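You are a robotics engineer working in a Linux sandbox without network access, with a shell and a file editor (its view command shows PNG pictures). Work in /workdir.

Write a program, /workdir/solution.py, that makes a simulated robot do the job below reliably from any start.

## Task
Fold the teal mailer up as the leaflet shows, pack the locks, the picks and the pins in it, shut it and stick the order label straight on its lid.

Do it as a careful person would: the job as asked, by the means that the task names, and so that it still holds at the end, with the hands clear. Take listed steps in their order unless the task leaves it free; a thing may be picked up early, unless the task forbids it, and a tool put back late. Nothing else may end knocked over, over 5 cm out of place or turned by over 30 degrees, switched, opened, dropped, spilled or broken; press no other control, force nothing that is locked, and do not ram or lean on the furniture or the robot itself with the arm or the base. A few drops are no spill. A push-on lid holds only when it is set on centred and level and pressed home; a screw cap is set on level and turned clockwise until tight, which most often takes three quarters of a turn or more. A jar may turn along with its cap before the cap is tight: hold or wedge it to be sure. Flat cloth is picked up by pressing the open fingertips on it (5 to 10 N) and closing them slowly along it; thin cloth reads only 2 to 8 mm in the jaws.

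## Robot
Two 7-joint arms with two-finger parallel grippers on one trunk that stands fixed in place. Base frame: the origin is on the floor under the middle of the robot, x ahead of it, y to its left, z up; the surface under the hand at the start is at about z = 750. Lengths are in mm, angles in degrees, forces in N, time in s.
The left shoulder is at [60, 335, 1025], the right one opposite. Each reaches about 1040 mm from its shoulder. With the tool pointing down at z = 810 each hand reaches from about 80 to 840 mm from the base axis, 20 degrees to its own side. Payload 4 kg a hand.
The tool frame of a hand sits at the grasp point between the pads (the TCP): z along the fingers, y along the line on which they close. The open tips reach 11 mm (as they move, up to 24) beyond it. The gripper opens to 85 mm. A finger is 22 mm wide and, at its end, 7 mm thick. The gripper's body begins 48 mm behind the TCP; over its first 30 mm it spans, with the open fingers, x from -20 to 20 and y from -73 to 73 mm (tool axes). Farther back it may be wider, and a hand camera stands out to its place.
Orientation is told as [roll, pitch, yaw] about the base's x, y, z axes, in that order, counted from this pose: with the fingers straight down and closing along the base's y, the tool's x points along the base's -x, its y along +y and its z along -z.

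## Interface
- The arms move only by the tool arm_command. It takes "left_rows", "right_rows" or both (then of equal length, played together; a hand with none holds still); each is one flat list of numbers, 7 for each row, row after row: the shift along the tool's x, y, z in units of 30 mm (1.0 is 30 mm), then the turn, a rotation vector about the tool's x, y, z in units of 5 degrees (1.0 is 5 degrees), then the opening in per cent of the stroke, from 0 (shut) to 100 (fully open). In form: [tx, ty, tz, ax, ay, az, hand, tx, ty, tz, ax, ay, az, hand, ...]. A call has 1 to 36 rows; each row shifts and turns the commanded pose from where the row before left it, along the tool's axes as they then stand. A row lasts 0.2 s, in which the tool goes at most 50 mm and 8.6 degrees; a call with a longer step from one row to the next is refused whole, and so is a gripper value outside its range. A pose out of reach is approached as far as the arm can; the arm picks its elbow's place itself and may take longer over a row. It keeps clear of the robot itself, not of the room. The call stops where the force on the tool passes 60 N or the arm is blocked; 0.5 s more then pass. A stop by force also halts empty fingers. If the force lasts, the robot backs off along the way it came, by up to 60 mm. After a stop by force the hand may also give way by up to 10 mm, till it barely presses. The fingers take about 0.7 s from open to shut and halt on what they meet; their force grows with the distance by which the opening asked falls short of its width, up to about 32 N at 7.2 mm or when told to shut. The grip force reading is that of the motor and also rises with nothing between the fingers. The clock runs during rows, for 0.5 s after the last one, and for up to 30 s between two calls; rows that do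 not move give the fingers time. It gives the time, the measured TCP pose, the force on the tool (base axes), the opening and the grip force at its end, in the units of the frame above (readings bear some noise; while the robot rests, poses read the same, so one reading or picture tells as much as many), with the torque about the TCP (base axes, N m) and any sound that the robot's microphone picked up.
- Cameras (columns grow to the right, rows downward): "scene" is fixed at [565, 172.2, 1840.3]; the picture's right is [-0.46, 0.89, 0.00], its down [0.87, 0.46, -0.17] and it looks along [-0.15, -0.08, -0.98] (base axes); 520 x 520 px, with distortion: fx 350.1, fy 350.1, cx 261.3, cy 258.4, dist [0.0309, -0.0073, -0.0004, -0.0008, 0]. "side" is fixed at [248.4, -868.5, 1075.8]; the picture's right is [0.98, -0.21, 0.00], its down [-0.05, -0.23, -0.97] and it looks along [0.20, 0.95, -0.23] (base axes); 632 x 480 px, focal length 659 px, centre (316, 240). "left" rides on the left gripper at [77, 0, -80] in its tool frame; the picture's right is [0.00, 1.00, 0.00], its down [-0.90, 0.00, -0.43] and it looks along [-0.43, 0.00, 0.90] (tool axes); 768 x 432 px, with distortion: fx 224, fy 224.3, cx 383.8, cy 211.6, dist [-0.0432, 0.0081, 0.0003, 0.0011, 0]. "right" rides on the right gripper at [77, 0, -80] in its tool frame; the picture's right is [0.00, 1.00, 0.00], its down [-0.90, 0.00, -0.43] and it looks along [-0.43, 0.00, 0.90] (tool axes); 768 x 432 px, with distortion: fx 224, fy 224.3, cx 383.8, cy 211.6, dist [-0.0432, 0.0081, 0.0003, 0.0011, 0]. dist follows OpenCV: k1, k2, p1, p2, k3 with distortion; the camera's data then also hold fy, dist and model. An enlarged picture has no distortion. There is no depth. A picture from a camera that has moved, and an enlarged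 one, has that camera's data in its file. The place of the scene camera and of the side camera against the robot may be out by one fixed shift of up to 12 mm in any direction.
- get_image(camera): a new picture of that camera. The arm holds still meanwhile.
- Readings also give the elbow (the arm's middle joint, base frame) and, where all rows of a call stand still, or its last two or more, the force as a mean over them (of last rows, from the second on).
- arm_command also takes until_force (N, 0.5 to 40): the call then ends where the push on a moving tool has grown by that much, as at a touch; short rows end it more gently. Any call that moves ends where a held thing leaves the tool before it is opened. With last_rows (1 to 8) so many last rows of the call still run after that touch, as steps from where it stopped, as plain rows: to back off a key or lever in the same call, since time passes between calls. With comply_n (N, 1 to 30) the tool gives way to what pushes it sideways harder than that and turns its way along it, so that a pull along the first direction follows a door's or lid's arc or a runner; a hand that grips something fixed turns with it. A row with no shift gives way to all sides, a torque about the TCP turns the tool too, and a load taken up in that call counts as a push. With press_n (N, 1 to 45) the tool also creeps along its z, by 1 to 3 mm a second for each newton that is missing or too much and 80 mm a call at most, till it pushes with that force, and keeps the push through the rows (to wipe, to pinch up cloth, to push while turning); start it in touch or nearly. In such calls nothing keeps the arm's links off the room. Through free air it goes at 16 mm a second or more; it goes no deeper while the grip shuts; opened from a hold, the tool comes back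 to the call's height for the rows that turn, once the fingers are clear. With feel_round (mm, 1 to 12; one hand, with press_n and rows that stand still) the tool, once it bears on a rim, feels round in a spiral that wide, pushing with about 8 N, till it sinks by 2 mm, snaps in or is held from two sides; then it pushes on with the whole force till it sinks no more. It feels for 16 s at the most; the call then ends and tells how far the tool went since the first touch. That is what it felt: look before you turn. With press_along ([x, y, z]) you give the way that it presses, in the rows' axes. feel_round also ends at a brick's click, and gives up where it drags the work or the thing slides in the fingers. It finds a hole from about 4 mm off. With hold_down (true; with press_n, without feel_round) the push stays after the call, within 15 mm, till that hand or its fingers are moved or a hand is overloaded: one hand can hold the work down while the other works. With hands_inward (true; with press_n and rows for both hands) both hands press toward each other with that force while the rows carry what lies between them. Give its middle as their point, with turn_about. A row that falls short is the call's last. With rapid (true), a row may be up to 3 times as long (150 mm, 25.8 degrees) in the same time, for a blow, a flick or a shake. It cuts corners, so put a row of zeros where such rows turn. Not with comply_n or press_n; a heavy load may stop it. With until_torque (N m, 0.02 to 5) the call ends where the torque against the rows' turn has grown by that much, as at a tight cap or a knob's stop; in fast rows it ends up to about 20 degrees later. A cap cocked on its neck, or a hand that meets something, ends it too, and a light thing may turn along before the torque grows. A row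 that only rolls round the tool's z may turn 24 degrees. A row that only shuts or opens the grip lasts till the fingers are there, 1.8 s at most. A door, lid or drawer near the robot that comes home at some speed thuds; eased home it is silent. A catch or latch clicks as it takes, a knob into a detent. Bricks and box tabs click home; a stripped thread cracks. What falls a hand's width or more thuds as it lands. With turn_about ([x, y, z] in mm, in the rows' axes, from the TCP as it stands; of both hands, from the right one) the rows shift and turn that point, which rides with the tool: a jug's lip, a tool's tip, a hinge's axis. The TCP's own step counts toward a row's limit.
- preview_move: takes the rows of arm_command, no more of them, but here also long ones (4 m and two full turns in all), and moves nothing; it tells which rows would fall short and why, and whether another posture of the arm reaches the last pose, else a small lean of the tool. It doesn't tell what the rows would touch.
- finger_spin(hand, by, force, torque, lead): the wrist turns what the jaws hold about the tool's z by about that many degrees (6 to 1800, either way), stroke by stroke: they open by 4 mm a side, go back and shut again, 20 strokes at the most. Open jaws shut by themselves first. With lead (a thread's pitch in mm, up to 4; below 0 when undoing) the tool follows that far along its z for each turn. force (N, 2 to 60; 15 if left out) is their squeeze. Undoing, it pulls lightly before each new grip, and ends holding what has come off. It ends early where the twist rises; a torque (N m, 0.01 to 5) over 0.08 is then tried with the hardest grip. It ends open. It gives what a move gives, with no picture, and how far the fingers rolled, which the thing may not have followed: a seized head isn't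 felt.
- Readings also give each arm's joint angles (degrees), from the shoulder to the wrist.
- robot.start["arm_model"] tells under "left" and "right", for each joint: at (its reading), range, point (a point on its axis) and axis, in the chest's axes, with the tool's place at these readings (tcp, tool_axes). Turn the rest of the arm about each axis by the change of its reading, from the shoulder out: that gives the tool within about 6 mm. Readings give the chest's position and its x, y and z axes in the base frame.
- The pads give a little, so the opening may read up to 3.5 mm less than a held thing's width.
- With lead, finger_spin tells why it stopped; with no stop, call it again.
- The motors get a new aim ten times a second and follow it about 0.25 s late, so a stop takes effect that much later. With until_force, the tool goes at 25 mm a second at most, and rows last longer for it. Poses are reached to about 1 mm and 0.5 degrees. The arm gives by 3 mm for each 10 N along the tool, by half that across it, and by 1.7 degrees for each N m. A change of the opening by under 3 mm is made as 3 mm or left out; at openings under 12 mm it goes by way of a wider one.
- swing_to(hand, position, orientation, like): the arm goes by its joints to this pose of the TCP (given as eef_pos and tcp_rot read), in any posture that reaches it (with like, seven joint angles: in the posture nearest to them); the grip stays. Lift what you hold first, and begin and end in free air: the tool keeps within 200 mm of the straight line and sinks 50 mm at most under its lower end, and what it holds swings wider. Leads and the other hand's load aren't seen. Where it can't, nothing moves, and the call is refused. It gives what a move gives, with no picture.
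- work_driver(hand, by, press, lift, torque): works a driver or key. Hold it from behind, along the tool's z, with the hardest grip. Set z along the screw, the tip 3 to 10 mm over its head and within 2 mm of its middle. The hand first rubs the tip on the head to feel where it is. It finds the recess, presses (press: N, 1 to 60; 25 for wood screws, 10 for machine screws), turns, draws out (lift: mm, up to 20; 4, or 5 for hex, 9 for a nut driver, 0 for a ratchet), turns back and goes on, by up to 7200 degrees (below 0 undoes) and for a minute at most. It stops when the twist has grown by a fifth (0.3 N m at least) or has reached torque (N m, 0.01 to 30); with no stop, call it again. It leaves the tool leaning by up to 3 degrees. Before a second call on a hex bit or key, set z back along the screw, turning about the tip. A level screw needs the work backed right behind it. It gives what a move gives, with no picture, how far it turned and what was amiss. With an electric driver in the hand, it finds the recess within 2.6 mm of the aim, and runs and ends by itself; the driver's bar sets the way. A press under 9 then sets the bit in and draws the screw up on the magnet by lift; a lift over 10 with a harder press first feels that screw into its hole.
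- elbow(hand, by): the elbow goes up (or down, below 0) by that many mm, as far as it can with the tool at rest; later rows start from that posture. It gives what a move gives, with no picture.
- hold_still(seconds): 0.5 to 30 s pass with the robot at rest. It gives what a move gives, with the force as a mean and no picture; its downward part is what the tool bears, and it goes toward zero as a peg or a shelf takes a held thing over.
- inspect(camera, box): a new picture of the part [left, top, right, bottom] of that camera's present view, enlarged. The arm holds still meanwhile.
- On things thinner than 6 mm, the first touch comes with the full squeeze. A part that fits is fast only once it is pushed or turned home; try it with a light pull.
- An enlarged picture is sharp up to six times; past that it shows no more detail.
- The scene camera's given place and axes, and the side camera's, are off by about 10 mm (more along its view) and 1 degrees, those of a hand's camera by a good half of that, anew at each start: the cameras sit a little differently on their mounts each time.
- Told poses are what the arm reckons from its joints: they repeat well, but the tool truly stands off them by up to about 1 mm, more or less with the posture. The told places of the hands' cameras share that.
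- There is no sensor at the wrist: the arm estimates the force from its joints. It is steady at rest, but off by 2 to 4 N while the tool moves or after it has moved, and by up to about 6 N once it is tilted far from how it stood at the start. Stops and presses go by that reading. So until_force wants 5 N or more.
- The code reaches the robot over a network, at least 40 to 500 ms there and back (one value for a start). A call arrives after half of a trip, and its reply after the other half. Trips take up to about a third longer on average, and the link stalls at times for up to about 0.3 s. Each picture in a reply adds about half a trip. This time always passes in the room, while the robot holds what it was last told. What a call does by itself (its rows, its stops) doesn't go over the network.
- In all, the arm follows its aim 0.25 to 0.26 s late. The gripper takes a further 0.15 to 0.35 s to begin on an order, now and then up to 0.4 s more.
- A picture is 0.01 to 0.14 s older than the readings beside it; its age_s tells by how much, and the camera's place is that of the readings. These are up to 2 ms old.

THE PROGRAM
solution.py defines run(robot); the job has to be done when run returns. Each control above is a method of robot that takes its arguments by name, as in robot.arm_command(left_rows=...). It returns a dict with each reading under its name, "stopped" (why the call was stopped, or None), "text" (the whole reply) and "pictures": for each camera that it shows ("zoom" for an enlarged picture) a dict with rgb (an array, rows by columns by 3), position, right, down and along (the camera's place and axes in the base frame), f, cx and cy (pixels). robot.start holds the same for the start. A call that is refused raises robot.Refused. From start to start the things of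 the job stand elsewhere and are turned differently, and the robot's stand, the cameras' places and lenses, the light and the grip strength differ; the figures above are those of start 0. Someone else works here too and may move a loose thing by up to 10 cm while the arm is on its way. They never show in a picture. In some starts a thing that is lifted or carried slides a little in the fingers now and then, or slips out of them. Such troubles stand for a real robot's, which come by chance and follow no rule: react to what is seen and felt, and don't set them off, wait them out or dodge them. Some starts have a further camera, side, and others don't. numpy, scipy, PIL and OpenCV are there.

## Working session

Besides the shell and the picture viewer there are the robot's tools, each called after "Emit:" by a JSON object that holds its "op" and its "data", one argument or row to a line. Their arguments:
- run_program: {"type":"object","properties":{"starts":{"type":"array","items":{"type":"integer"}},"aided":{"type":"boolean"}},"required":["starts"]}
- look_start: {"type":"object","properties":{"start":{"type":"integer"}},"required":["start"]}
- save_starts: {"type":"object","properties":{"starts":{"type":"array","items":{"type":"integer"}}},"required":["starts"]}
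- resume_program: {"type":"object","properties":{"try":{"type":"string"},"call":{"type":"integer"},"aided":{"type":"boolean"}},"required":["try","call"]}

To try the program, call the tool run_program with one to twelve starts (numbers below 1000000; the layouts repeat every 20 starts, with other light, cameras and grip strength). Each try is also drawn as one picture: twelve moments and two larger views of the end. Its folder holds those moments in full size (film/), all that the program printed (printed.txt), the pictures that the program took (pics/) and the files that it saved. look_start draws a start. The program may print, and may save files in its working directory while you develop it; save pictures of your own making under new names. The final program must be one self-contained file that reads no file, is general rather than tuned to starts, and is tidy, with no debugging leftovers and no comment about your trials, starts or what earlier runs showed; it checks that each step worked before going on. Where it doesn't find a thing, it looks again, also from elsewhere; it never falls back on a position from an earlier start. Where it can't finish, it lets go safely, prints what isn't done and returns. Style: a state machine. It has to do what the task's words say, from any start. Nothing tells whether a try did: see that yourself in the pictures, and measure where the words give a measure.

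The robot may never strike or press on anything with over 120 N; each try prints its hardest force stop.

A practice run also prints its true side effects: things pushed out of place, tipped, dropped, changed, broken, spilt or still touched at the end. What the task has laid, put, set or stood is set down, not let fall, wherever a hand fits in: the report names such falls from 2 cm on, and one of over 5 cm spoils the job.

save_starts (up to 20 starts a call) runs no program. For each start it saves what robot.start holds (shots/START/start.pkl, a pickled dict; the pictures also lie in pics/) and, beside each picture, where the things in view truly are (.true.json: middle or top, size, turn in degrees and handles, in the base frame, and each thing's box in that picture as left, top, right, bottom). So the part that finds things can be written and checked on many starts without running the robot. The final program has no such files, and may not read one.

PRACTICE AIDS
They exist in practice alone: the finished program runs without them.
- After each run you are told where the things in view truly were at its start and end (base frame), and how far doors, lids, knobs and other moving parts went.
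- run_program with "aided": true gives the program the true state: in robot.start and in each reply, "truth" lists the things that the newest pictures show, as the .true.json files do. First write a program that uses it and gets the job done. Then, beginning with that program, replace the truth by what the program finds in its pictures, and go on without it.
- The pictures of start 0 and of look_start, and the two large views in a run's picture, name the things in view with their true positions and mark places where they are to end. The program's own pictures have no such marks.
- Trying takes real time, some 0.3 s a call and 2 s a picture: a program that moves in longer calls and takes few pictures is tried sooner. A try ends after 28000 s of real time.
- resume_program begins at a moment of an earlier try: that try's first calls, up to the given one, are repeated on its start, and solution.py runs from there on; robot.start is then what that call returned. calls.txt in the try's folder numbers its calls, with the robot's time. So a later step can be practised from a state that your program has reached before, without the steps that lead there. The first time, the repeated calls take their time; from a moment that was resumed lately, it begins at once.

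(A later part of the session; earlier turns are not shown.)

View /tmp/a.png

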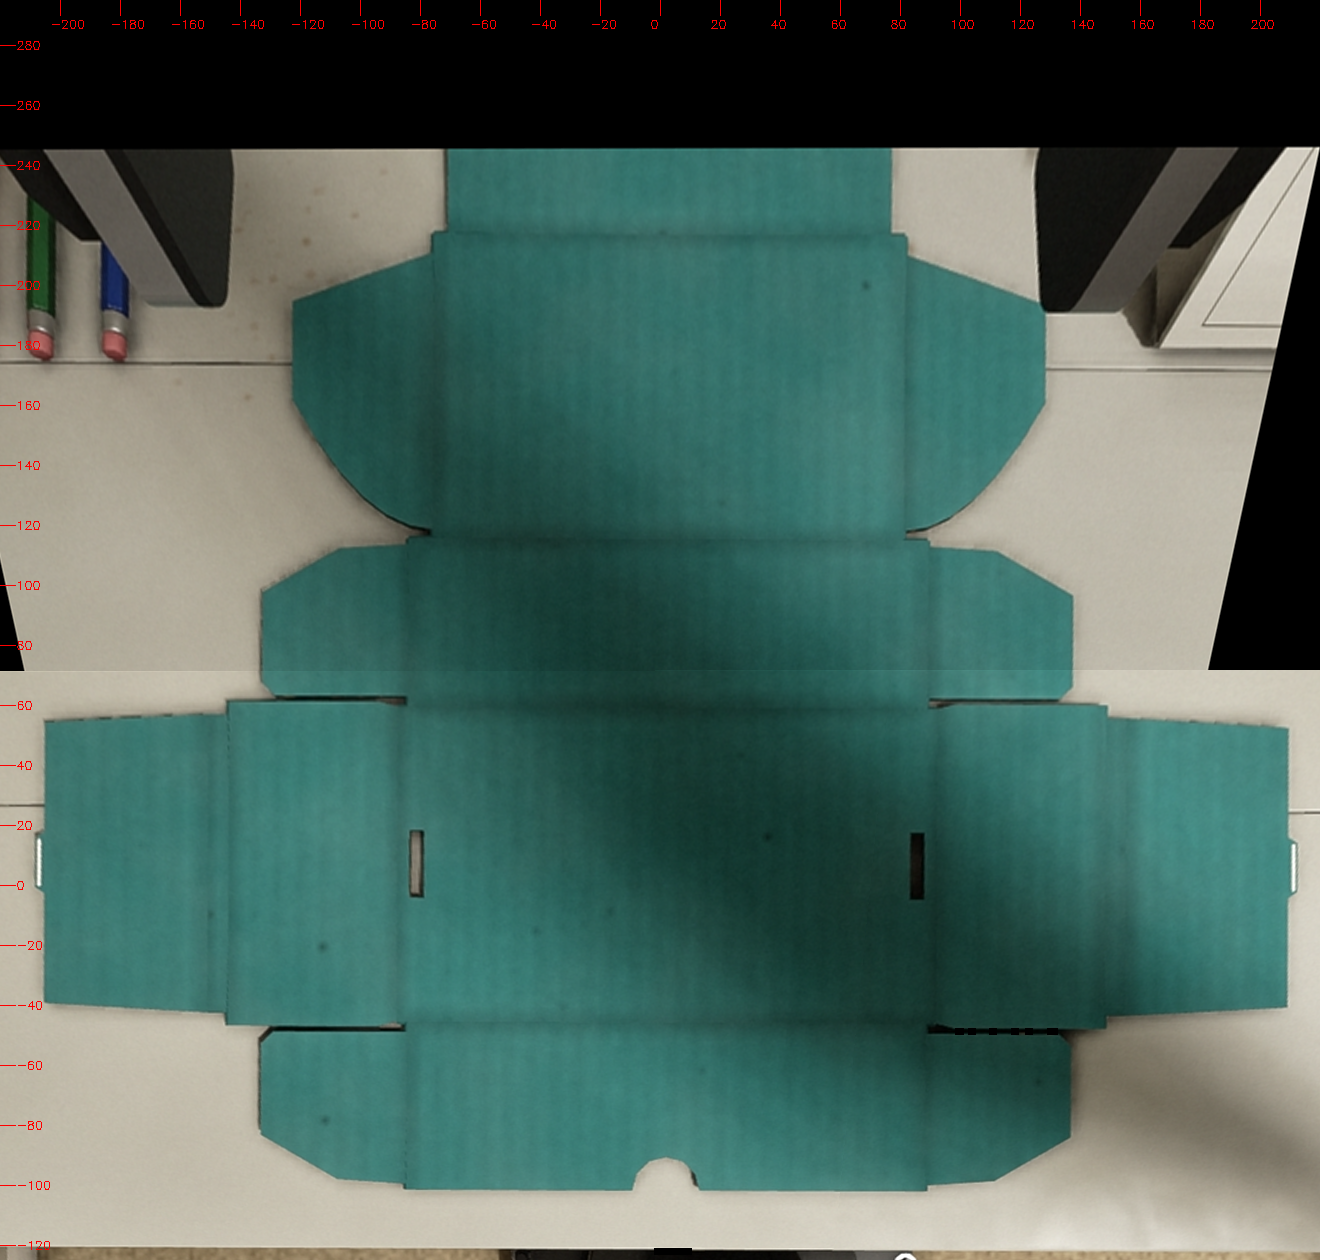

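```bash
cd /workdir; pip list 2>/dev/null | head -40; cat > dev/lib0.py <<'E'
import numpy as np, cv2, math
from scipy.spatial.transform import Rotation as Rot
R0 = np.diag([-1.0, 1.0, -1.0])
HANDS=('left','right')
np.set_printoptions(precision=1,suppress=True,linewidth=200)
def rpy2R(rpy): return Rot.from_euler('xyz', rpy, degrees=True).as_matrix() @ R0
def R2rpy(R): return Rot.from_matrix(R @ R0.T).as_euler('xyz', degrees=True)
def unit(v):
    v=np.asarray(v,float); return v/np.linalg.norm(v)
def rot(axis,deg): return Rot.from_rotvec(unit(axis)*math.radians(deg)).as_matrix()
def sind(a): return math.sin(math.radians(a))
def cosd(a): return math.cos(math.radians(a))
def frame(z, x):
    z=unit(z); x=np.asarray(x,float); x=unit(x-z*(x@z)); return np.column_stack([x,np.cross(z,x),z])
def reach(g):
    y=37-42.5*(1-g/100); return 11+math.sqrt(57.5**2-y*y)-44
class Bot:
    def __init__(s, robot):
        s.r=robot; s.last=robot.start
        s.p={};s.R={}
        for h in HANDS: s.sync(h)
        s.g={h:float(np.clip(s.last[h+'_opening']/0.85,0,100)) for h in HANDS}
        for h in HANDS:
            if s.g[h]<3: s.g[h]=0
        s.o=np.zeros(3); s.B=np.eye(3); s.n=0
    def setbox(s,c,yaw):
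        s.o=np.array([c[0],c[1],750.]); s.B=rot([0,0,1],yaw)
    def sync(s,h):
        s.p[h]=np.array(s.last[h+'_eef_pos']); s.R[h]=rpy2R(s.last[h+'_tcp_rot'])
    def W(s,tip,R,g):
        R=s.B@R
        return (s.o+s.B@np.array(tip,float)-R[:,2]*reach(g),R,g)
    def tip(s,h,meas=True):
        if meas:
            R=rpy2R(s.last[h+'_tcp_rot']); p=np.array(s.last[h+'_eef_pos'])
        else: R,p=s.R[h],s.p[h]
        return s.B.T@(p+R[:,2]*reach(s.g[h])-s.o)
    def play(s,paths,step=40,ang=8,tag='',**kw):
        rows={h:[] for h in paths}; poses={h:[] for h in paths}
        cur={h:(s.p[h],s.R[h],s.g[h]) for h in paths}
        for k in range(max(len(v) for v in paths.values())):
            seg={};n=1
            for h,v in paths.items():
                p,R,g=v[min(k,len(v)-1)]
                rv=Rot.from_matrix(cur[h][1].T@R).as_rotvec()
                seg[h]=(p,R,g,rv)
                n=max(n,math.ceil(np.linalg.norm(p-cur[h][0])/step-1e-6),math.ceil(np.degrees(np.linalg.norm(rv))/ang-1e-6))
            for h,(p,R,g,rv) in seg.items():
                p0,Rc,g0=cur[h]
                for i in range(n):
                    rows[h].append([*(Rc.T@(p-p0)/n/30),*(np.degrees(rv)/n/5),g])
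                    Rc=Rc@Rot.from_rotvec(rv/n).as_matrix()
                    poses[h].append((p0+(p-p0)*(i+1)/n,Rc,g))
                cur[h]=(p,R,g)
        N=len(next(iter(rows.values())))
        for i in range(0,N,36):
            s.last=s.r.arm_command(**{h+'_rows':[float(x) for r in rows[h][i:i+36] for x in r] for h in rows},**kw); s.n+=1
            for h in rows: s.p[h],s.R[h],s.g[h]=poses[h][min(N,i+36)-1]
            bad=s.last['stopped']
            head=s.last['text'].split('time_s')[0].strip()
            extra=[l for l in s.last['text'].split('\n') if not l.startswith(('left','right','chest','time_s'))]
            if extra: print('   TEXT',extra)
            if bad:
                for h in rows: s.sync(h)
                break
        for h in rows:
            e=np.degrees(Rot.from_matrix(cur[h][1].T@rpy2R(s.last[h+'_tcp_rot'])).magnitude())
            print(f"#{s.n} {tag} {h[0]} aim",s.B.T@(cur[h][0]+cur[h][1][:,2]*reach(cur[h][2])-s.o),'got',s.tip(h),f'{e:.1f}deg F',s.B.T@np.array(s.last[h+'_wrist_force']),'op',s.last[h+'_opening'],s.last['stopped'] or '')
        return s.last
    def go(s,h,*wps,**kw): return s.play({h:[s.W(*w) for w in wps]},**kw)
    def look(s,cam,c=(0,0,20),r=160,show=True):
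        pic=s.r.start['pictures'].get(cam) if cam in('scene','side') else None
        if cam in ('scene','side'):
            pic=CAMS[cam]
            d=s.o+s.B@np.array(c,float)-pic[0]; z=d@pic[3]
            x,y=pic[5]+pic[4]*(d@pic[1])/z,pic[6]+pic[4]*(d@pic[2])/z; k=pic[4]*r/z
            a=0.76 if cam=='side' else 1
            out=s.r.inspect(camera=cam,box=[int(max(0,x-k)),int(max(0,y-k*a)),int(x+k),int(y+k*a)])
        else: out=s.r.get_image(camera=cam)
        s.n+=1
        if show: s.angles(out)
        return out
    def angles(s,out=None):
        out=out or s.last; t=out.get('truth') or []
        if isinstance(t,dict): t=t['things']
        txt=[]
        for x in t:
            if 'now' in x: txt.append(f"{short(x['name'])}={x['now']:.0f}")
            elif x['name']=='teal mailer': txt.append(f"box={s.B.T@(np.array(x['centre'])-s.o)} yaw {x['yaw']} tilt {x['tilt']}")
        print(f'#{s.n}   ',' '.join(sorted(txt)))
def short(n):
    return n.replace('teal mailer ','').replace('right ','R').replace('left ','L').replace(' wall','').replace(' ','_')
CAMS={'scene':(np.array([565.0,172.2,1840.3]),np.array([-0.4624,0.8867,0]),np.array([0.8732,0.4554,-0.1735]),np.array([-0.1538,-0.0802,-0.9848]),350.1,261.3,258.4),
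'side':(np.array([248.4,-868.5,1075.8]),np.array([0.978,-0.2088,0.0]),np.array([-0.0482,-0.2259,-0.973]),np.array([0.2032,0.9515,-0.2309]),659.4,316,240)}
E
cat > dev/e1.py <<'E'
def run(robot):
    b=Bot(robot); b.setbox([387,94],-90)
    # left: hold the floor, leaning to the left; camera to the left/front
    RL=frame([sind(35),0,-cosd(35)],[0,-1,0])
    RL=frame([sind(35),0,-cosd(35)],[-1,0,0])
    RR=frame([0,sind(20),-cosd(20)],[0,-1,0])
    b.play({'left':[b.W([-150,0,200],RL,0)],'right':[b.W([60,-120,200],RR,0)]})
    b.go('left',([-55,20,20],RL,0))
    b.go('left',([-55,20,2],RL,0),until_force=6,step=3)
    print(b.last['text'])
    b.go('left',(b.tip('left')-[0,0,2],RL,0))
    b.go('left',(b.tip('left',False),RL,0))
    b.go('left',(b.tip('left',False),RL,0))
    b.go('right',([45,-125,20],RR,0))
    b.go('right',([45,-125,-2],RR,0),until_force=6,step=3)
    z=b.tip('right')[2]
    b.look('side',[45,-80,20],100)
    for v in (-120,-117,-115,-113,-111):
        b.go('right',([45,v,z+1.2],RR,0),step=3)
    b.look('side',[45,-80,20],100)
    for dz in (4,8,12,16):
        b.go('right',([45,-111+dz*dz/110,z+dz],RR,0),step=3); b.angles()
    b.look('side',[45,-80,20],100)
    b.look('right')
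    b.look('left')
    print(b.last['truth'])
E
cat dev/lib0.py dev/e1.py > solution.py
cat > dev/sheet.py <<'E'
import sys,glob,os
from PIL import Image, ImageDraw
run=sys.argv[1]
d=sorted(glob.glob('/workdir/runs/*'),key=os.path.getmtime)[-1] if run=='l' else sorted(glob.glob(f'/workdir/runs/{int(run):03d}_*'))[0]
fs=[f for f in sorted(glob.glob(d+'/pics/*.png')) if not os.path.basename(f).startswith('000')]
w=int(sys.argv[2]) if len(sys.argv)>2 else 480
if len(sys.argv)>3:
    sel=sys.argv[3]
    if ':' in sel: fs=eval(f'fs[{sel}]')
    elif sel[0].isalpha(): fs=[f for f in fs if sel in f.split('/')[-1]]
    else: fs=[f for f in fs if str(int(os.path.basename(f).split('_')[0])) in sel.split(',')]
nc=min(len(fs),max(1,1600//w)); ims=[]
for f in fs:
    im=Image.open(f).convert('RGB'); k=min(w/im.width,0.76*w/im.height); im=im.resize((int(im.width*k),int(im.height*k)),Image.LANCZOS)
    ImageDraw.Draw(im).text((3,3),os.path.basename(f)[:-4],fill=(255,0,0)); ims.append(im)
h=max(i.height for i in ims)
W=Image.new('RGB',(nc*w,h*((len(ims)+nc-1)//nc)))
for i,im in enumerate(ims): W.paste(im,((i%nc)*w,(i//nc)*h))
W.save('/tmp/a.png'); print(d,len(fs),W.size)
E
```

```text
(no output)
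```

Emit:
{"op": "run_program", "data": {
  "starts": [0],
  "aided": true
}}

```text
start 0: the program ran to its end; ended at 28 s after 22 calls; force stops 0; side effects: order box is still touched; picture: runs/003_start0/film.png
truly, at the start (base frame, mm): teal mailer middle [387.0, 94.0, 751.0], turned -90.0 degrees; locks middle [470.0, 456.0, 767.0], turned -99.0 degrees; teal mailer inside top [391.0, 94.0, 753.0], turned -90.0 degrees; picks middle [333.0, 484.0, 767.0], turned -97.0 degrees; pins middle [401.0, 470.0, 767.0], turned -106.0 degrees; order label middle [396.0, -253.0, 825.0], turned -89.0 degrees; goods board middle [401.0, 470.0, 754.0], turned -102.0 degrees; teal mailer right outer wall middle [387.0, -22.0, 751.0], turned to -0.0 degrees (shut 90.0, open 0.0); parcel middle [592.0, 620.0, 785.0], turned -90.0 degrees; teal mailer right front ear middle [310.0, -13.0, 751.0], turned to -0.0 degrees (shut 90.0, open 0.0); teal mailer right wall top middle [387.0, -53.0, 751.0], turned to -0.0 degrees (shut 90.0, open 0.0); teal mailer front wall middle [308.0, 94.0, 751.0], turned to 0.0 degrees (shut 90.0, open 0.0); teal mailer right back ear middle [465.0, -13.0, 751.0], turned to 0.0 degrees (shut 90.0, open 0.0); teal mailer back wall middle [466.0, 94.0, 751.0], turned to -0.0 degrees (shut 90.0, open 0.0); teal mailer right inner wall middle [387.0, -83.0, 751.0], turned to -0.0 degrees (shut 90.0, open 0.0); label cassette middle [620.0, 420.0, 774.0], turned -90.0 degrees
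truly, at the end (base frame, mm): teal mailer middle [387.0, 94.0, 751.0], turned -90.0 degrees; locks middle [470.0, 456.0, 767.0], turned -99.0 degrees; teal mailer inside top [391.0, 94.0, 753.0], turned -90.0 degrees; picks middle [333.0, 484.0, 767.0], turned -97.0 degrees; pins middle [401.0, 470.0, 767.0], turned -106.0 degrees; order label middle [396.0, -253.0, 825.0], turned -89.0 degrees; teal mailer left outer wall middle [387.0, 210.0, 751.0], turned to 0.0 degrees (shut 90.0, open 0.0); teal mailer front wall middle [308.0, 94.0, 752.0], turned to 0.0 degrees (shut 90.0, open 0.0); teal mailer left back ear middle [465.0, 201.0, 751.0], turned to 0.0 degrees (shut 90.0, open 0.0); teal mailer right front ear middle [310.0, -14.0, 752.0], turned to -0.0 degrees (shut 90.0, open 0.0); teal mailer left wall top middle [387.0, 241.0, 751.0], turned to -0.0 degrees (shut 90.0, open 0.0); teal mailer back wall middle [466.0, 94.0, 751.0], turned to 0.0 degrees (shut 90.0, open 0.0); teal mailer left front ear middle [309.0, 201.0, 752.0], turned to 0.0 degrees (shut 90.0, open 0.0); teal mailer left inner wall middle [387.0, 271.0, 751.0], turned to -0.0 degrees (shut 90.0, open 0.0); teal mailer right outer wall middle [387.0, -22.0, 751.0], turned to -0.0 degrees (shut 90.0, open 0.0); teal mailer left lid wing middle [544.0, 191.0, 751.0], turned to 0.0 degrees (shut 90.0, open 0.0)
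truly, parts that move: teal mailer right outer wall turns from 90 (shut) to 0 (open) degrees: -0 at the start, -0 to -0 on the way, -0 at the end; teal mailer right front ear turns from 90 (shut) to 0 (open) degrees: -0 at the start, -0 to -0 on the way, -0 at the end; teal mailer right wall top turns from 90 (shut) to 0 (open) degrees: -0 at the start, -0 to -0 on the way, -0 at the end; teal mailer front wall turns from 90 (shut) to 0 (open) degrees: 0 at the start, 0 to 0 on the way, 0 at the end; teal mailer right back ear turns from 90 (shut) to 0 (open) degrees: 0 at the start, 0 to 0 on the way, 0 at the end; teal mailer back wall turns from 90 (shut) to 0 (open) degrees: -0 at the start, -0 to -0 on the way, 0 at the end; teal mailer right inner wall turns from 90 (shut) to 0 (open) degrees: -0 at the start, -0 to -0 on the way, -0 at the end; teal mailer left inner wall turns from 90 (shut) to 0 (open) degrees: -0 at the start, -0 to -0 on the way, -0 at the end
1.0, 94.0, 753.0], 'size': [132.0, 76.0], 'yaw': -90.0}, {'name': 'picks', 'centre': [333.0, 484.0, 767.0], 'size': [56.0, 38.0, 16.0], 'yaw': -97.0, 'tilt': 0, 'foot_top_z': [759.0, 775.0]}, {'name': 'pins', 'centre': [401.0, 470.0, 767.0], 'size': [60.0, 32.0, 16.0], 'yaw': -106.0, 'tilt': 0, 'foot_top_z': [759.0, 775.0]}, {'name': 'order label', 'centre': [396.0, -253.0, 825.0], 'size': [90.0, 66.0, 0.0], 'yaw': -89.0, 'tilt': 0, 'foot_top_z': [825.0, 826.0]}, {'name': 'teal mailer left outer wall', 'centre': [387.0, 210.0, 751.0], 'moves': 'turns', 'axis': [1.0, 0.0, 0.0], 'pivot': [387.0, 182.0, 751.0], 'now': 0.0, 'shut_open': [90.0, 0.0]}, {'name': 'teal mailer front wall', 'centre': [308.0, 94.0, 752.0], 'moves': 'turns', 'axis': [0.0, 1.0, 0.0], 'pivot': [336.0, 94.0, 751.0], 'now': 0.0, 'shut_open':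 [90.0, 0.0]}, {'name': 'teal mailer left back ear', 'centre': [465.0, 201.0, 751.0], 'handles': [[461.0, 218.0, 752.0]], 'moves': 'turns', 'axis': [1.0, 0.0, 0.0], 'pivot': [467.0, 179.0, 751.0], 'now': 0.0, 'shut_open': [90.0, 0.0]}, {'name': 'teal mailer right front ear', 'centre': [310.0, -14.0, 752.0], 'handles': [[313.0, -31.0, 752.0]], 'moves': 'turns', 'axis': [-1.0, 0.0, 0.0], 'pivot': [307.0, 9.0, 752.0], 'now': -0.0, 'shut_open': [90.0, 0.0]}, {'name': 'teal mailer left wall top', 'centre': [387.0, 241.0, 751.0], 'moves': 'turns', 'axis': [1.0, 0.0, 0.0], 'pivot': [387.0, 237.0, 751.0], 'now': -0.0, 'shut_open': [90.0, 0.0]}, {'name': 'teal mailer back wall', 'centre': [466.0, 94.0, 751.0], 'moves': 'turns', 'axis': [0.0, -1.0, 0.0], 'pivot': [439.0, 94.0, 751.0], 'now': 0.0, 'shut_open': [90.0, 0.0]}, {'name': 'teal mailer left front ear', 'centre': [309.0, 201.0, 752.0], 'handles': [[313.0, 218.0, 752.0]], 'moves': 'turns', 'axis': [1.0, 0.0, 0.0], 'pivot': [307.0, 179.0, 752.0], 'now': 0.0, 'shut_open': [90.0, 0.0]}, {'name': 'teal mailer left inner wall', 'centre': [387.0, 271.0, 751.0], 'handles': [[387.0, 290.0, 751.0]], 'moves': 'turns', 'axis': [1.0, 0.0, 0.0], 'pivot': [387.0, 244.0, 751.0], 'now': -0.0, 'shut_open': [90.0, 0.0]}, {'name': 'teal mailer right outer wall', 'centre': [387.0, -22.0, 751.0], 'moves': 'turns', 'axis': [-1.0, 0.0, 0.0], 'pivot': [387.0, 6.0, 752.0], 'now': -0.0, 'shut_open': [90.0, 0.0]}, {'name': 'teal mailer left lid wing', 'centre': [544.0, 191.0, 751.0], 'handles': [[555.0, 209.0, 751.0]], 'moves': 'turns', 'axis': [1.0, 0.0, 0.0], 'pivot': [542.0, 171.0, 751.0], 'now': 0.0, 'shut_open': [90.0, 0.0]}]
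```

```bash
cd /workdir; grep -v "^left_\|^right_\|^chest\|^\[{" runs/003_start0/printed.txt | cut -c1-260; python3 dev/sheet.py l 530
```

```text
#1  l aim [-150.   -0.  200.] got [-150.    -0.   199.9] 0.1deg F [0.9 0.7 2.1] op 0.0 
#1  r aim [  60. -120.  200.] got [  60.  -119.9  199.8] 0.1deg F [ 0.7 -1.1 -1. ] op 0.0 
#2  l aim [-55.  20.  20.] got [-55.   19.   19.4] 0.2deg F [ 1.2 -0.3  3.3] op 0.0 
   TEXT ["stopped in row 6 (left hand): the force on the tool changed by as much as was asked; the commanded pose now lies on the row's line, as far along as the tool got"]
#3  l aim [-55.  20.   2.] got [-54.9  20.2   9. ] 0.3deg F [0.  0.2 4. ] op 0.0 stopped in row 6 (left hand): the force on the tool changed by as much as was asked; the commanded pose now lies on the row's line, as far along as the tool got
time_s: 7.4
left joints allow a turn about the tool's z of: [330.0, -160.0]
stopped in row 6 (left hand): the force on the tool changed by as much as was asked; the commanded pose now lies on the row's line, as far along as the tool got
#4  l aim [-54.9  20.2   7. ] got [-54.6  20.2   8.8] 0.5deg F [-0.3 -0.8  6.7] op 0.0 
#5  l aim [-54.9  20.2   7. ] got [-54.6  20.2   8.7] 0.5deg F [-0.2 -0.9  7. ] op 0.0 
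#6  l aim [-54.9  20.2   7. ] got [-54.6  20.2   8.7] 0.5deg F [-0.2 -1.   7.1] op 0.0 
#7  r aim [  45. -125.   20.] got [  44.4 -126.5   19.9] 0.2deg F [ 1.5 -1.6 -0.6] op 0.0 
#8  r aim [  45. -125.   -2.] got [  44.1 -125.6    0.2] 0.2deg F [ 1.3 -2.   4.2] op 0.0 
#9    Lback_ear=0 Lfront_ear=0 Linner=-0 Llid_wing=0 Louter=0 Lwall_top=-0 Rfront_ear=0 Router=-0 back=0 box=[0. 0. 1.] yaw -90.0 tilt 0 front=0
#10  r aim [  45.  -120.     1.4] got [  44.5 -120.5    2.2] 0.3deg F [ 1.2 -2.6  1.1] op 0.0 
#11  r aim [  45.  -117.     1.4] got [  44.1 -119.2    2.1] 0.3deg F [ 1.8 -5.8  3.6] op 0.0 
#12  r aim [  45.  -115.     1.4] got [  43.9 -118.5    2.5] 0.4deg F [ 1.1 -6.6  3.6] op 0.0 
#13  r aim [  45.  -113.     1.4] got [  44.4 -113.8    3.4] 0.5deg F [ 0.4 -3.6  3.7] op 0.0 
#14  r aim [  45.  -111.     1.4] got [  44.  -112.7    3.4] 0.3deg F [ 0.6 -4.5  5. ] op 0.0 
#15    Lback_ear=0 Lfront_ear=0 Linner=-0 Llid_wing=0 Louter=0 Lwall_top=-0 Rfront_ear=-0 Router=-0 back=0 box=[0. 0. 1.] yaw -90.0 tilt 0 front=0
#16  r aim [  45.  -110.9    4.2] got [  44.6 -110.9    4.2] 0.3deg F [-0.  -1.1 -0.4] op 0.0 
#16    Lback_ear=0 Lfront_ear=0 Linner=-0 Llid_wing=0 Louter=0 Lwall_top=-0 Rfront_ear=-0 Router=-0 back=0 box=[0. 0. 1.] yaw -90.0 tilt 0 front=0
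#17  r aim [  45.  -110.4    8.2] got [  44.3 -110.6    8.1] 0.3deg F [-0.  -1.4 -0.8] op 0.0 
#17    Lback_ear=0 Lfront_ear=0 Linner=-0 Llid_wing=0 Louter=0 Lwall_top=-0 Rfront_ear=-0 Router=-0 back=0 box=[0. 0. 1.] yaw -90.0 tilt 0 front=0
#18  r aim [  45.  -109.7   12.2] got [  44.9 -110.3   12.9] 0.3deg F [-0.4 -0.9 -1.1] op 0.0 
#18    Lback_ear=0 Lfront_ear=0 Linner=-0 Llid_wing=0 Louter=0 Lwall_top=-0 Rfront_ear=-0 Router=-0 back=0 box=[0. 0. 1.] yaw -90.0 tilt 0 front=0
#19  r aim [  45.  -108.7   16.2] got [  44.8 -108.4   16.7] 0.3deg F [-0.5 -0.9 -1.1] op 0.0 
#19    Lback_ear=0 Lfront_ear=0 Linner=-0 Llid_wing=0 Louter=0 Lwall_top=-0 Rfront_ear=-0 Router=-0 back=0 box=[0. 0. 1.] yaw -90.0 tilt 0 front=0
#20    Lback_ear=0 Lfront_ear=0 Linner=-0 Llid_wing=0 Louter=0 Lwall_top=-0 Rfront_ear=-0 Router=-0 back=0 box=[0. 0. 1.] yaw -90.0 tilt 0 front=0
#21    Lback_ear=0 Lfront_ear=0 Linner=-0 Llid_wing=0 Louter=0 Lwall_top=-0 Rfront_ear=-0 Router=-0 back=0 box=[0. 0. 1.] yaw -90.0 tilt 0 front=0
#22    Lback_ear=0 Lfront_ear=0 Linner=-0 Llid_wing=0 Louter=0 Lwall_top=-0 Rfront_ear=-0 Router=-0 back=0 box=[0. 0. 1.] yaw -90.0 tilt 0 front=0
/workdir/runs/003_start0 5 (1590, 804)
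```

View /tmp/a.png

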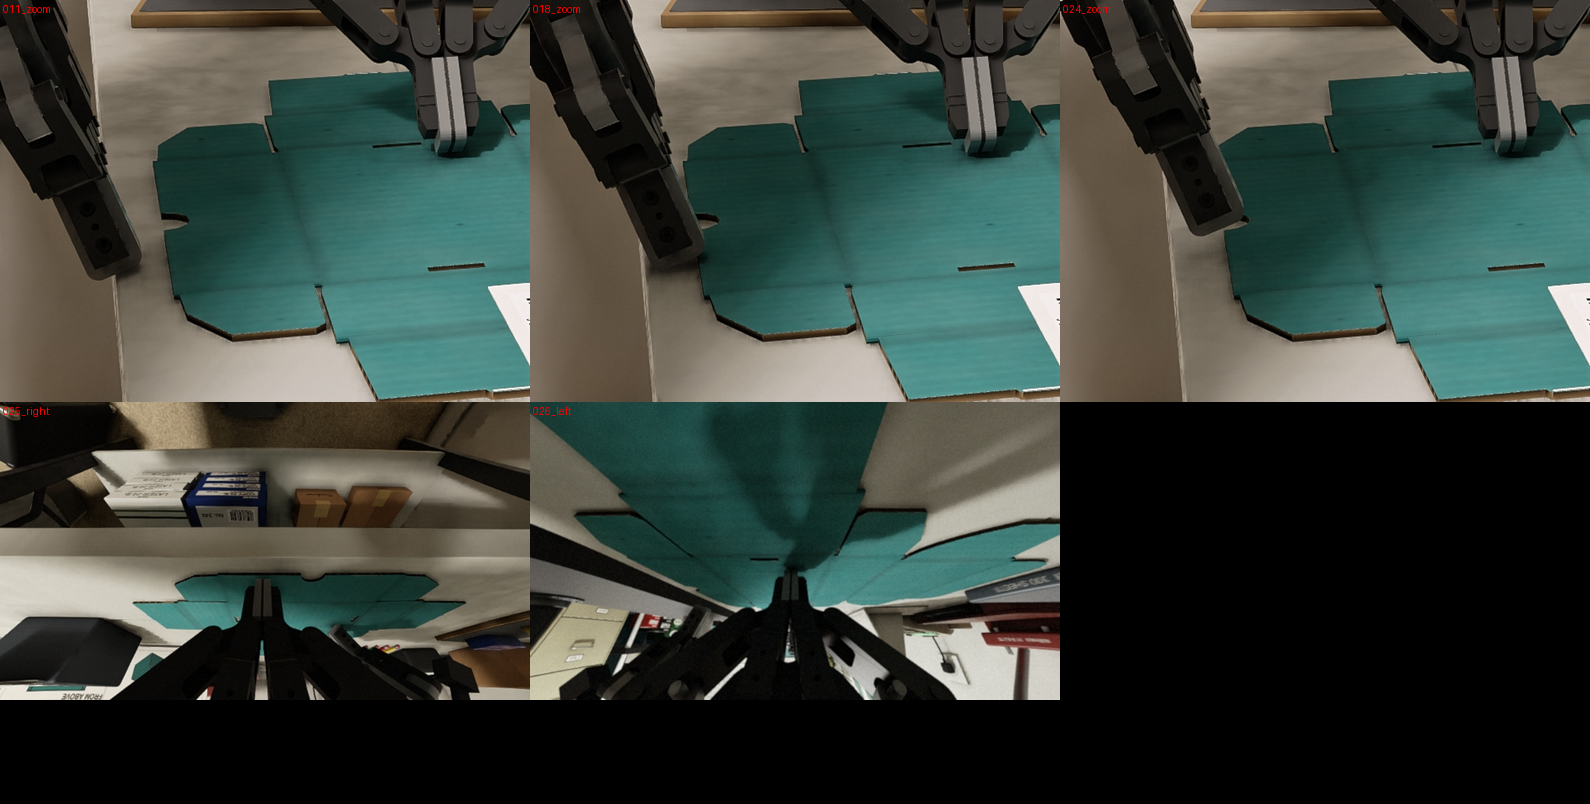

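```bash
cd /workdir; python3 - <<'E'
s=open('dev/lib0.py').read()
s=s.replace("class Bot:","""import builtins
_LOG=[]
def print(*a):
    with open('log.txt','a') as f: builtins.print(*a,file=f)
class Bot:""").replace("'chest','time_s'))]","'chest','time_s','stopped in'))]").replace("s.last['stopped'] or '')","(s.last['stopped'] or '')[:90])")
open('dev/lib0.py','w').write(s)
E
cat > dev/e1.py <<'E'
def run(robot):
    b=Bot(robot); b.setbox([387,94],-90)
    RL=frame([sind(35),0,-cosd(35)],[-1,0,0])
    RR=frame([0,-sind(2),-cosd(2)],[0,-1,0])
    b.play({'left':[b.W([-150,0,200],RL,0)],'right':[b.W([60,-120,200],RR,0)]})
    b.go('left',([-55,20,20],RL,0))
    b.go('left',([-55,20,4.5],RL,0),step=5)
    b.go('right',([45,-121,20],RR,0))
    b.go('right',([45,-121,0],RR,0),step=5)
    for v in (-119,-118,-117,-116):
        b.go('right',([45,v,0],RR,0),step=3)
    b.look('side',[45,-80,20],100)
    for a in (3,6,10,15,20,25,30):
        b.go('right',([45,-51.5-11-53.5*cosd(a),55*sind(a)],RR,0),step=3); b.angles()
    b.look('side',[45,-80,20],100)
    b.go('right',([45,-130,55*sind(a)],RR,0),step=3); b.angles()
    b.look('side',[45,-80,20],100)
E
cat dev/lib0.py dev/e1.py > solution.py
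cat > dev/log.sh <<'E'
#!/bin/bash
d=$(ls -dt /workdir/runs/*/ | head -1); cat $d/log.txt 2>/dev/null | cut -c1-${1:-220}; tail -5 $d/printed.txt | cut -c1-300
E
chmod +x dev/log.sh
```

```text
(no output)
```

Emit:
{"op": "run_program", "data": {
  "starts": [0],
  "aided": true
}}

```text
start 0: the program ran to its end; ended at 27 s after 20 calls; force stops 0; side effects: order box is still touched; picture: runs/004_start0/film.png
truly, at the start (base frame, mm): teal mailer middle [387.0, 94.0, 751.0], turned -90.0 degrees; locks middle [470.0, 456.0, 767.0], turned -99.0 degrees; teal mailer inside top [391.0, 94.0, 753.0], turned -90.0 degrees; picks middle [333.0, 484.0, 767.0], turned -97.0 degrees; pins middle [401.0, 470.0, 767.0], turned -106.0 degrees; order label middle [396.0, -253.0, 825.0], turned -89.0 degrees; goods board middle [401.0, 470.0, 754.0], turned -102.0 degrees; teal mailer right outer wall middle [387.0, -22.0, 751.0], turned to -0.0 degrees (shut 90.0, open 0.0); parcel middle [592.0, 620.0, 785.0], turned -90.0 degrees; teal mailer right front ear middle [310.0, -13.0, 751.0], turned to -0.0 degrees (shut 90.0, open 0.0); teal mailer right wall top middle [387.0, -53.0, 751.0], turned to -0.0 degrees (shut 90.0, open 0.0); teal mailer front wall middle [308.0, 94.0, 751.0], turned to 0.0 degrees (shut 90.0, open 0.0); teal mailer right back ear middle [465.0, -13.0, 751.0], turned to 0.0 degrees (shut 90.0, open 0.0); teal mailer back wall middle [466.0, 94.0, 751.0], turned to -0.0 degrees (shut 90.0, open 0.0); teal mailer right inner wall middle [387.0, -83.0, 751.0], turned to -0.0 degrees (shut 90.0, open 0.0); label cassette middle [620.0, 420.0, 774.0], turned -90.0 degrees
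truly, at the end (base frame, mm): teal mailer middle [388.0, 93.0, 751.0], turned -89.0 degrees; locks middle [470.0, 456.0, 767.0], turned -99.0 degrees; teal mailer inside top [392.0, 93.0, 753.0], turned -89.0 degrees; picks middle [333.0, 484.0, 767.0], turned -97.0 degrees; pins middle [401.0, 470.0, 767.0], turned -106.0 degrees; order label middle [396.0, -253.0, 825.0], turned -89.0 degrees; teal mailer left outer wall middle [387.0, 209.0, 751.0], turned to 0.0 degrees (shut 90.0, open 0.0); teal mailer left back ear middle [465.0, 201.0, 751.0], turned to 0.0 degrees (shut 90.0, open 0.0); teal mailer front wall middle [310.0, 93.0, 752.0], turned to 1.3 degrees (shut 90.0, open 0.0); teal mailer left wall top middle [387.0, 240.0, 752.0], turned to -0.0 degrees (shut 90.0, open 0.0); teal mailer back wall middle [467.0, 94.0, 751.0], turned to 0.0 degrees (shut 90.0, open 0.0); teal mailer right front ear middle [312.0, -15.0, 752.0], turned to 0.0 degrees (shut 90.0, open 0.0); teal mailer left front ear middle [310.0, 200.0, 752.0], turned to 0.0 degrees (shut 90.0, open 0.0); teal mailer left inner wall middle [387.0, 270.0, 752.0], turned to -0.0 degrees (shut 90.0, open 0.0); teal mailer left lid wing middle [544.0, 192.0, 751.0], turned to 0.0 degrees (shut 90.0, open 0.0); teal mailer lid middle [545.0, 95.0, 751.0], turned to -0.0 degrees (shut 90.0, open 0.0)
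truly, parts that move: teal mailer right outer wall turns from 90 (shut) to 0 (open) degrees: -0 at the start, -0 to -0 on the way, 0 at the end; teal mailer right front ear turns from 90 (shut) to 0 (open) degrees: -0 at the start, -0 to -0 on the way, 0 at the end; teal mailer right wall top turns from 90 (shut) to 0 (open) degrees: -0 at the start, -0 to -0 on the way, -0 at the end; teal mailer front wall turns from 90 (shut) to 0 (open) degrees: 0 at the start, 0 to 1.6 on the way, 1.3 at the end; teal mailer right back ear turns from 90 (shut) to 0 (open) degrees: 0 at the start, 0 to 0 on the way, -0 at the end; teal mailer back wall turns from 90 (shut) to 0 (open) degrees: -0 at the start, -0 to -0 on the way, 0 at the end; teal mailer right inner wall turns from 90 (shut) to 0 (open) degrees: -0 at the start, -0 to -0 on the way, -0 at the end; teal mailer left inner wall turns from 90 (shut) to 0 (open) degrees: -0 at the start, -0 to -0 on the way, -0 at the end
```

```bash
cd /workdir; dev/log.sh; python3 dev/sheet.py l 530
```

```text
#1  l aim [-150.   -0.  200.] got [-149.8   -0.3  199.6] 0.3deg F [1.1 0.2 2.2] op 0.0 
#1  r aim [  60. -120.  200.] got [  60.7 -120.1  200.6] 0.4deg F [ 0.9 -0.2 -0.7] op 0.0 
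#2  l aim [-55.  20.  20.] got [-54.8  19.4  19.3] 0.2deg F [ 1.5 -0.2  3.1] op 0.0 
#3  l aim [-55.   20.    4.5] got [-55.3  20.    8.6] 0.2deg F [-2.  -1.2 16.5] op 0.0 
#4  r aim [  45. -121.   20.] got [  46.1 -120.9   19.5] 0.4deg F [ 0.6 -0.2 -0.4] op 0.0 
#5  r aim [  45. -121.    0.] got [  45.4 -121.1    0.1] 0.3deg F [ 1.6 -1.5  1.6] op 0.0 
#6  r aim [  45. -119.    0.] got [  45.2 -118.9    0.3] 0.3deg F [ 1.7 -1.6  0.8] op 0.0 
#7  r aim [  45. -118.    0.] got [  45.9 -117.5    0.4] 0.3deg F [ 2.2 -1.5  0.7] op 0.0 
#8  r aim [  45. -117.    0.] got [  45.6 -117.3    0.4] 0.4deg F [ 2.6 -2.8  1. ] op 0.0 
#9  r aim [  45. -116.    0.] got [  45.9 -116.4    0.4] 0.3deg F [ 2.9 -3.4  0.6] op 0.0 
#10    Lback_ear=0 Lfront_ear=0 Linner=-0 Llid_wing=0 Louter=0 Lwall_top=-0 Rfront_ear=0 Router=0 back=0 box=[0. 1. 1.] yaw -90.0 tilt 0 front=0
#11  r aim [  45.  -115.9    2.9] got [  45.5 -116.1    2.5] 0.4deg F [ 2.6 -3.3  0.3] op 0.0 
#11    Lback_ear=0 Lfront_ear=0 Linner=-0 Llid_wing=0 Louter=0 Lwall_top=-0 Rfront_ear=0 Router=0 back=0 box=[1. 1. 1.] yaw -90.0 tilt 0 front=2
#12  r aim [  45.  -115.7    5.7] got [  45.  -115.5    6.4] 0.3deg F [ 1.6 -0.9  0.8] op 0.0 
#12    Lback_ear=0 Lfront_ear=0 Linner=-0 Llid_wing=0 Louter=0 Lwall_top=-0 Rfront_ear=0 Router=0 back=0 box=[1. 1. 1.] yaw -89.0 tilt 0 front=1
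#13  r aim [  45.  -115.2    9.6] got [  45.4 -114.8    9.9] 0.3deg F [ 1.7 -0.3  1.4] op 0.0 
#13    Lback_ear=0 Lfront_ear=0 Linner=-0 Llid_wing=0 Louter=0 Lwall_top=-0 Rfront_ear=0 Router=0 back=0 box=[1. 1. 1.] yaw -89.0 tilt 0 front=1
#14  r aim [  45.  -114.2   14.2] got [  44.9 -114.4   14.9] 0.3deg F [ 1.4 -0.3  1.4] op 0.0 
#14    Lback_ear=0 Lfront_ear=0 Linner=-0 Llid_wing=0 Louter=0 Lwall_top=-0 Rfront_ear=0 Router=0 back=0 box=[1. 1. 1.] yaw -89.0 tilt 0 front=1
#15  r aim [  45.  -112.8   18.8] got [  45.8 -113.2   18.8] 0.3deg F [ 0.8 -0.6  1.5] op 0.0 
#15    Lback_ear=0 Lfront_ear=0 Linner=-0 Llid_wing=0 Louter=0 Lwall_top=-0 Rfront_ear=0 Router=0 back=0 box=[1. 1. 1.] yaw -89.0 tilt 0 front=1
#16  r aim [  45.  -111.    23.2] got [  45.9 -110.6   23.9] 0.3deg F [ 0.5 -0.5  1.3] op 0.0 
#16    Lback_ear=0 Lfront_ear=0 Linner=-0 Llid_wing=0 Louter=0 Lwall_top=-0 Rfront_ear=0 Router=0 back=0 box=[1. 1. 1.] yaw -89.0 tilt 0 front=1
#17  r aim [  45.  -108.8   27.5] got [  45.4 -109.    27.5] 0.3deg F [ 0.7 -0.7  1.4] op 0.0 
#17    Lback_ear=0 Lfront_ear=0 Linner=-0 Llid_wing=0 Louter=0 Lwall_top=-0 Rfront_ear=0 Router=0 back=0 box=[1. 1. 1.] yaw -89.0 tilt 0 front=1
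#18    Lback_ear=0 Lfront_ear=0 Linner=-0 Llid_wing=0 Louter=0 Lwall_top=-0 Rfront_ear=0 Router=0 back=0 box=[1. 1. 1.] yaw -89.0 tilt 0 front=1
#19  r aim [  45.  -130.    27.5] got [  45.5 -129.4   27.6] 0.3deg F [0.3 0.4 0.3] op 0.0 
#19    Lback_ear=0 Lfront_ear=0 Linner=-0 Llid_wing=0 Louter=0 Lwall_top=-0 Rfront_ear=0 back=0 box=[1. 1. 1.] yaw -89.0 tilt 0 front=1 lid=-0
#20    Lback_ear=0 Lfront_ear=0 Linner=-0 Llid_wing=0 Louter=0 Lwall_top=-0 Rfront_ear=0 back=0 box=[1. 1. 1.] yaw -89.0 tilt 0 front=1 lid=-0
/workdir/runs/004_start0 3 (1590, 402)
```

```bash
cd /workdir; cat > dev/e1.py <<'E'
def run(robot):
    b=Bot(robot); b.setbox([387,94],-90)
    RL=frame([sind(35),0,-cosd(35)],[-1,0,0])
    RR=frame([0,-sind(2),-cosd(2)],[0,-1,0])
    b.play({'left':[b.W([-150,0,200],RL,75)],'right':[b.W([60,-120,200],RR,0)]})
    b.go('left',([-40,5,20],RL,75))
    b.go('left',([-40,5,3.5],RL,75),step=5)
    b.go('right',([30,-121,20],RR,0))
    b.go('right',([30,-121,0],RR,0),step=5)
    for v in (-118,-117,-116):
        b.go('right',([30,v,0],RR,0),step=3)
    b.angles()
    for a in (3,6,10,15,20,25,30):
        b.go('right',([30,-51.5-11-53.5*cosd(a),55*sind(a)],RR,0),step=3); b.angles()
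    b.look('side',[45,-80,20],100)
    b.go('right',([30,-130,55*sind(a)],RR,0),step=3); b.angles()
    b.look('side',[45,-80,20],100)
E
cat dev/lib0.py dev/e1.py > solution.py
```

```text
(no output)
```

Emit:
{"op": "run_program", "data": {
  "starts": [0],
  "aided": true
}}

```text
start 0: the program ran to its end; ended at 28 s after 18 calls; force stops 0; side effects: order box is still touched; picture: runs/005_start0/film.png
truly, at the start (base frame, mm): teal mailer middle [387.0, 94.0, 751.0], turned -90.0 degrees; locks middle [470.0, 456.0, 767.0], turned -99.0 degrees; teal mailer inside top [391.0, 94.0, 753.0], turned -90.0 degrees; picks middle [333.0, 484.0, 767.0], turned -97.0 degrees; pins middle [401.0, 470.0, 767.0], turned -106.0 degrees; order label middle [396.0, -253.0, 825.0], turned -89.0 degrees; goods board middle [401.0, 470.0, 754.0], turned -102.0 degrees; teal mailer right outer wall middle [387.0, -22.0, 751.0], turned to -0.0 degrees (shut 90.0, open 0.0); parcel middle [592.0, 620.0, 785.0], turned -90.0 degrees; teal mailer right front ear middle [310.0, -13.0, 751.0], turned to -0.0 degrees (shut 90.0, open 0.0); teal mailer right wall top middle [387.0, -53.0, 751.0], turned to -0.0 degrees (shut 90.0, open 0.0); teal mailer front wall middle [308.0, 94.0, 751.0], turned to 0.0 degrees (shut 90.0, open 0.0); teal mailer right back ear middle [465.0, -13.0, 751.0], turned to 0.0 degrees (shut 90.0, open 0.0); teal mailer back wall middle [466.0, 94.0, 751.0], turned to -0.0 degrees (shut 90.0, open 0.0); teal mailer right inner wall middle [387.0, -83.0, 751.0], turned to -0.0 degrees (shut 90.0, open 0.0); label cassette middle [620.0, 420.0, 774.0], turned -90.0 degrees
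truly, at the end (base frame, mm): teal mailer middle [388.0, 94.0, 751.0], turned -90.0 degrees; locks middle [470.0, 456.0, 767.0], turned -99.0 degrees; teal mailer inside top [392.0, 94.0, 753.0], turned -90.0 degrees; picks middle [333.0, 484.0, 767.0], turned -97.0 degrees; pins middle [401.0, 470.0, 767.0], turned -106.0 degrees; order label middle [396.0, -253.0, 825.0], turned -89.0 degrees; teal mailer left outer wall middle [387.0, 210.0, 751.0], turned to 0.0 degrees (shut 90.0, open 0.0); teal mailer front wall middle [309.0, 94.0, 752.0], turned to 0.9 degrees (shut 90.0, open 0.0); teal mailer back wall middle [467.0, 94.0, 751.0], turned to -0.0 degrees (shut 90.0, open 0.0); teal mailer left back ear middle [465.0, 201.0, 751.0], turned to 0.0 degrees (shut 90.0, open 0.0); teal mailer left wall top middle [387.0, 241.0, 751.0], turned to -0.0 degrees (shut 90.0, open 0.0); teal mailer left front ear middle [310.0, 201.0, 752.0], turned to 0.0 degrees (shut 90.0, open 0.0); teal mailer right front ear middle [310.0, -14.0, 752.0], turned to 0.0 degrees (shut 90.0, open 0.0); teal mailer left inner wall middle [387.0, 271.0, 751.0], turned to -0.0 degrees (shut 90.0, open 0.0); teal mailer left lid wing middle [544.0, 191.0, 751.0], turned to 0.0 degrees (shut 90.0, open 0.0); teal mailer lid middle [544.0, 94.0, 751.0], turned to 0.0 degrees (shut 90.0, open 0.0)
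truly, parts that move: teal mailer right outer wall turns from 90 (shut) to 0 (open) degrees: -0 at the start, -0 to -0 on the way, -0 at the end; teal mailer right front ear turns from 90 (shut) to 0 (open) degrees: -0 at the start, -0 to -0 on the way, 0 at the end; teal mailer right wall top turns from 90 (shut) to 0 (open) degrees: -0 at the start, -0 to -0 on the way, -0 at the end; teal mailer front wall turns from 90 (shut) to 0 (open) degrees: 0 at the start, 0 to 2.5 on the way, 0.9 at the end; teal mailer right back ear turns from 90 (shut) to 0 (open) degrees: 0 at the start, 0 to 0 on the way, 0 at the end; teal mailer back wall turns from 90 (shut) to 0 (open) degrees: -0 at the start, -0 to -0 on the way, -0 at the end; teal mailer right inner wall turns from 90 (shut) to 0 (open) degrees: -0 at the start, -0 to -0 on the way, -0 at the end; teal mailer left wall top turns from 90 (shut) to 0 (open) degrees: -0 at the start, -0 to -0 on the way, -0 at the end
```

```bash
cd /workdir; dev/log.sh; python3 dev/sheet.py l 530
```

```text
#1  l aim [-150.   -0.  200.] got [-149.6   -0.2  199.5] 0.2deg F [0.6 0.7 2.2] op 64.4 
#1  r aim [  60. -120.  200.] got [  60.6 -120.4  199.9] 0.4deg F [ 0.7 -0.2 -0.7] op 0.0 
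#2  l aim [-40.   5.  20.] got [-40.3   4.1  19.6] 0.3deg F [ 1.3 -0.   3. ] op 64.4 
#3  l aim [-40.    5.    3.5] got [-40.6   5.    8.6] 0.3deg F [-0.6 -0.8 17. ] op 65.2 
#4  r aim [  30. -121.   20.] got [  30.7 -121.4   19.9] 0.4deg F [ 1.  -0.7 -1. ] op 0.0 
#5  r aim [  30. -121.    0.] got [  31.1 -120.5    0.3] 0.4deg F [ 0.6 -1.6  0.3] op 0.0 
#6  r aim [  30. -118.    0.] got [  30.8 -117.6   -0. ] 0.3deg F [ 0.8 -2.5  0.5] op 0.0 
#7  r aim [  30. -117.    0.] got [  30.5 -117.3    0.1] 0.4deg F [ 1.1 -3.3  0.8] op 0.0 
#8  r aim [  30. -116.    0.] got [  30.6 -117.1    0.1] 0.2deg F [ 0.4 -4.8  0.5] op 0.0 
#8    Lback_ear=0 Lfront_ear=0 Linner=-0 Llid_wing=0 Louter=0 Lwall_top=-0 Rfront_ear=0 Router=0 back=0 box=[0. 0. 1.] yaw -90.0 tilt 0 front=0
#9  r aim [  30.  -115.9    2.9] got [  31.2 -116.6    3. ] 0.2deg F [ 0.1 -4.4 -0.1] op 0.0 
#9    Lback_ear=0 Lfront_ear=0 Linner=-0 Llid_wing=0 Louter=0 Lwall_top=-0 Rfront_ear=0 Router=-0 back=0 box=[0. 1. 1.] yaw -90.0 tilt 0 front=2
#10  r aim [  30.  -115.7    5.7] got [  30.7 -116.3    5.4] 0.3deg F [ 0.4 -1.1  0. ] op 0.0 
#10    Lback_ear=0 Lfront_ear=0 Linner=-0 Llid_wing=0 Louter=0 Lwall_top=-0 Rfront_ear=0 Router=-0 back=-0 box=[0. 1. 1.] yaw -90.0 tilt 0 front=1
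#11  r aim [  30.  -115.2    9.6] got [  30.2 -115.1   10. ] 0.3deg F [-0.2 -1.5  0.1] op 0.0 
#11    Lback_ear=0 Lfront_ear=0 Linner=-0 Llid_wing=0 Louter=0 Lwall_top=-0 Rfront_ear=0 Router=-0 back=-0 box=[0. 1. 1.] yaw -90.0 tilt 0 front=1
#12  r aim [  30.  -114.2   14.2] got [  30.6 -113.6   13.9] 0.3deg F [-0.3 -1.4 -0.2] op 0.0 
#12    Lback_ear=0 Lfront_ear=0 Linner=-0 Llid_wing=0 Louter=0 Lwall_top=-0 Rfront_ear=0 Router=-0 back=-0 box=[0. 1. 1.] yaw -90.0 tilt 0 front=1
#13  r aim [  30.  -112.8   18.8] got [  30.9 -112.8   19.4] 0.3deg F [-0.3 -0.8 -0.4] op 0.0 
#13    Lback_ear=0 Lfront_ear=0 Linner=-0 Llid_wing=0 Louter=0 Lwall_top=-0 Rfront_ear=0 Router=-0 back=-0 box=[0. 1. 1.] yaw -90.0 tilt 0 front=1
#14  r aim [  30.  -111.    23.2] got [  30.2 -111.1   23. ] 0.3deg F [ 0.2 -0.6 -0.8] op 0.0 
#14    Lback_ear=0 Lfront_ear=0 Linner=-0 Llid_wing=0 Louter=0 Lwall_top=-0 Rfront_ear=0 Router=-0 back=-0 box=[0. 1. 1.] yaw -90.0 tilt 0 front=1
#15  r aim [  30.  -108.8   27.5] got [  30.3 -108.5   27.7] 0.3deg F [-0.1 -1.  -1.1] op 0.0 
#15    Lback_ear=0 Lfront_ear=0 Linner=-0 Llid_wing=0 Louter=0 Lwall_top=-0 Rfront_ear=0 Router=-0 back=-0 box=[0. 1. 1.] yaw -90.0 tilt 0 front=1
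#16    Lback_ear=0 Lfront_ear=0 Linner=-0 Llid_wing=0 Louter=0 Lwall_top=-0 Rfront_ear=0 Router=-0 back=-0 box=[0. 1. 1.] yaw -90.0 tilt 0 front=1
#17  r aim [  30.  -130.    27.5] got [  30.6 -129.4   27.6] 0.3deg F [ 0.1  0.1 -0.5] op 0.0 
#17    Lback_ear=0 Lfront_ear=0 Linner=-0 Llid_wing=0 Louter=0 Lwall_top=-0 Rfront_ear=0 back=-0 box=[0. 1. 1.] yaw -90.0 tilt 0 front=1 lid=0
#18    Lback_ear=0 Lfront_ear=0 Linner=-0 Llid_wing=0 Louter=0 Lwall_top=-0 Rfront_ear=0 back=-0 box=[0. 1. 1.] yaw -90.0 tilt 0 front=1 lid=0
/workdir/runs/005_start0 2 (1060, 402)
```

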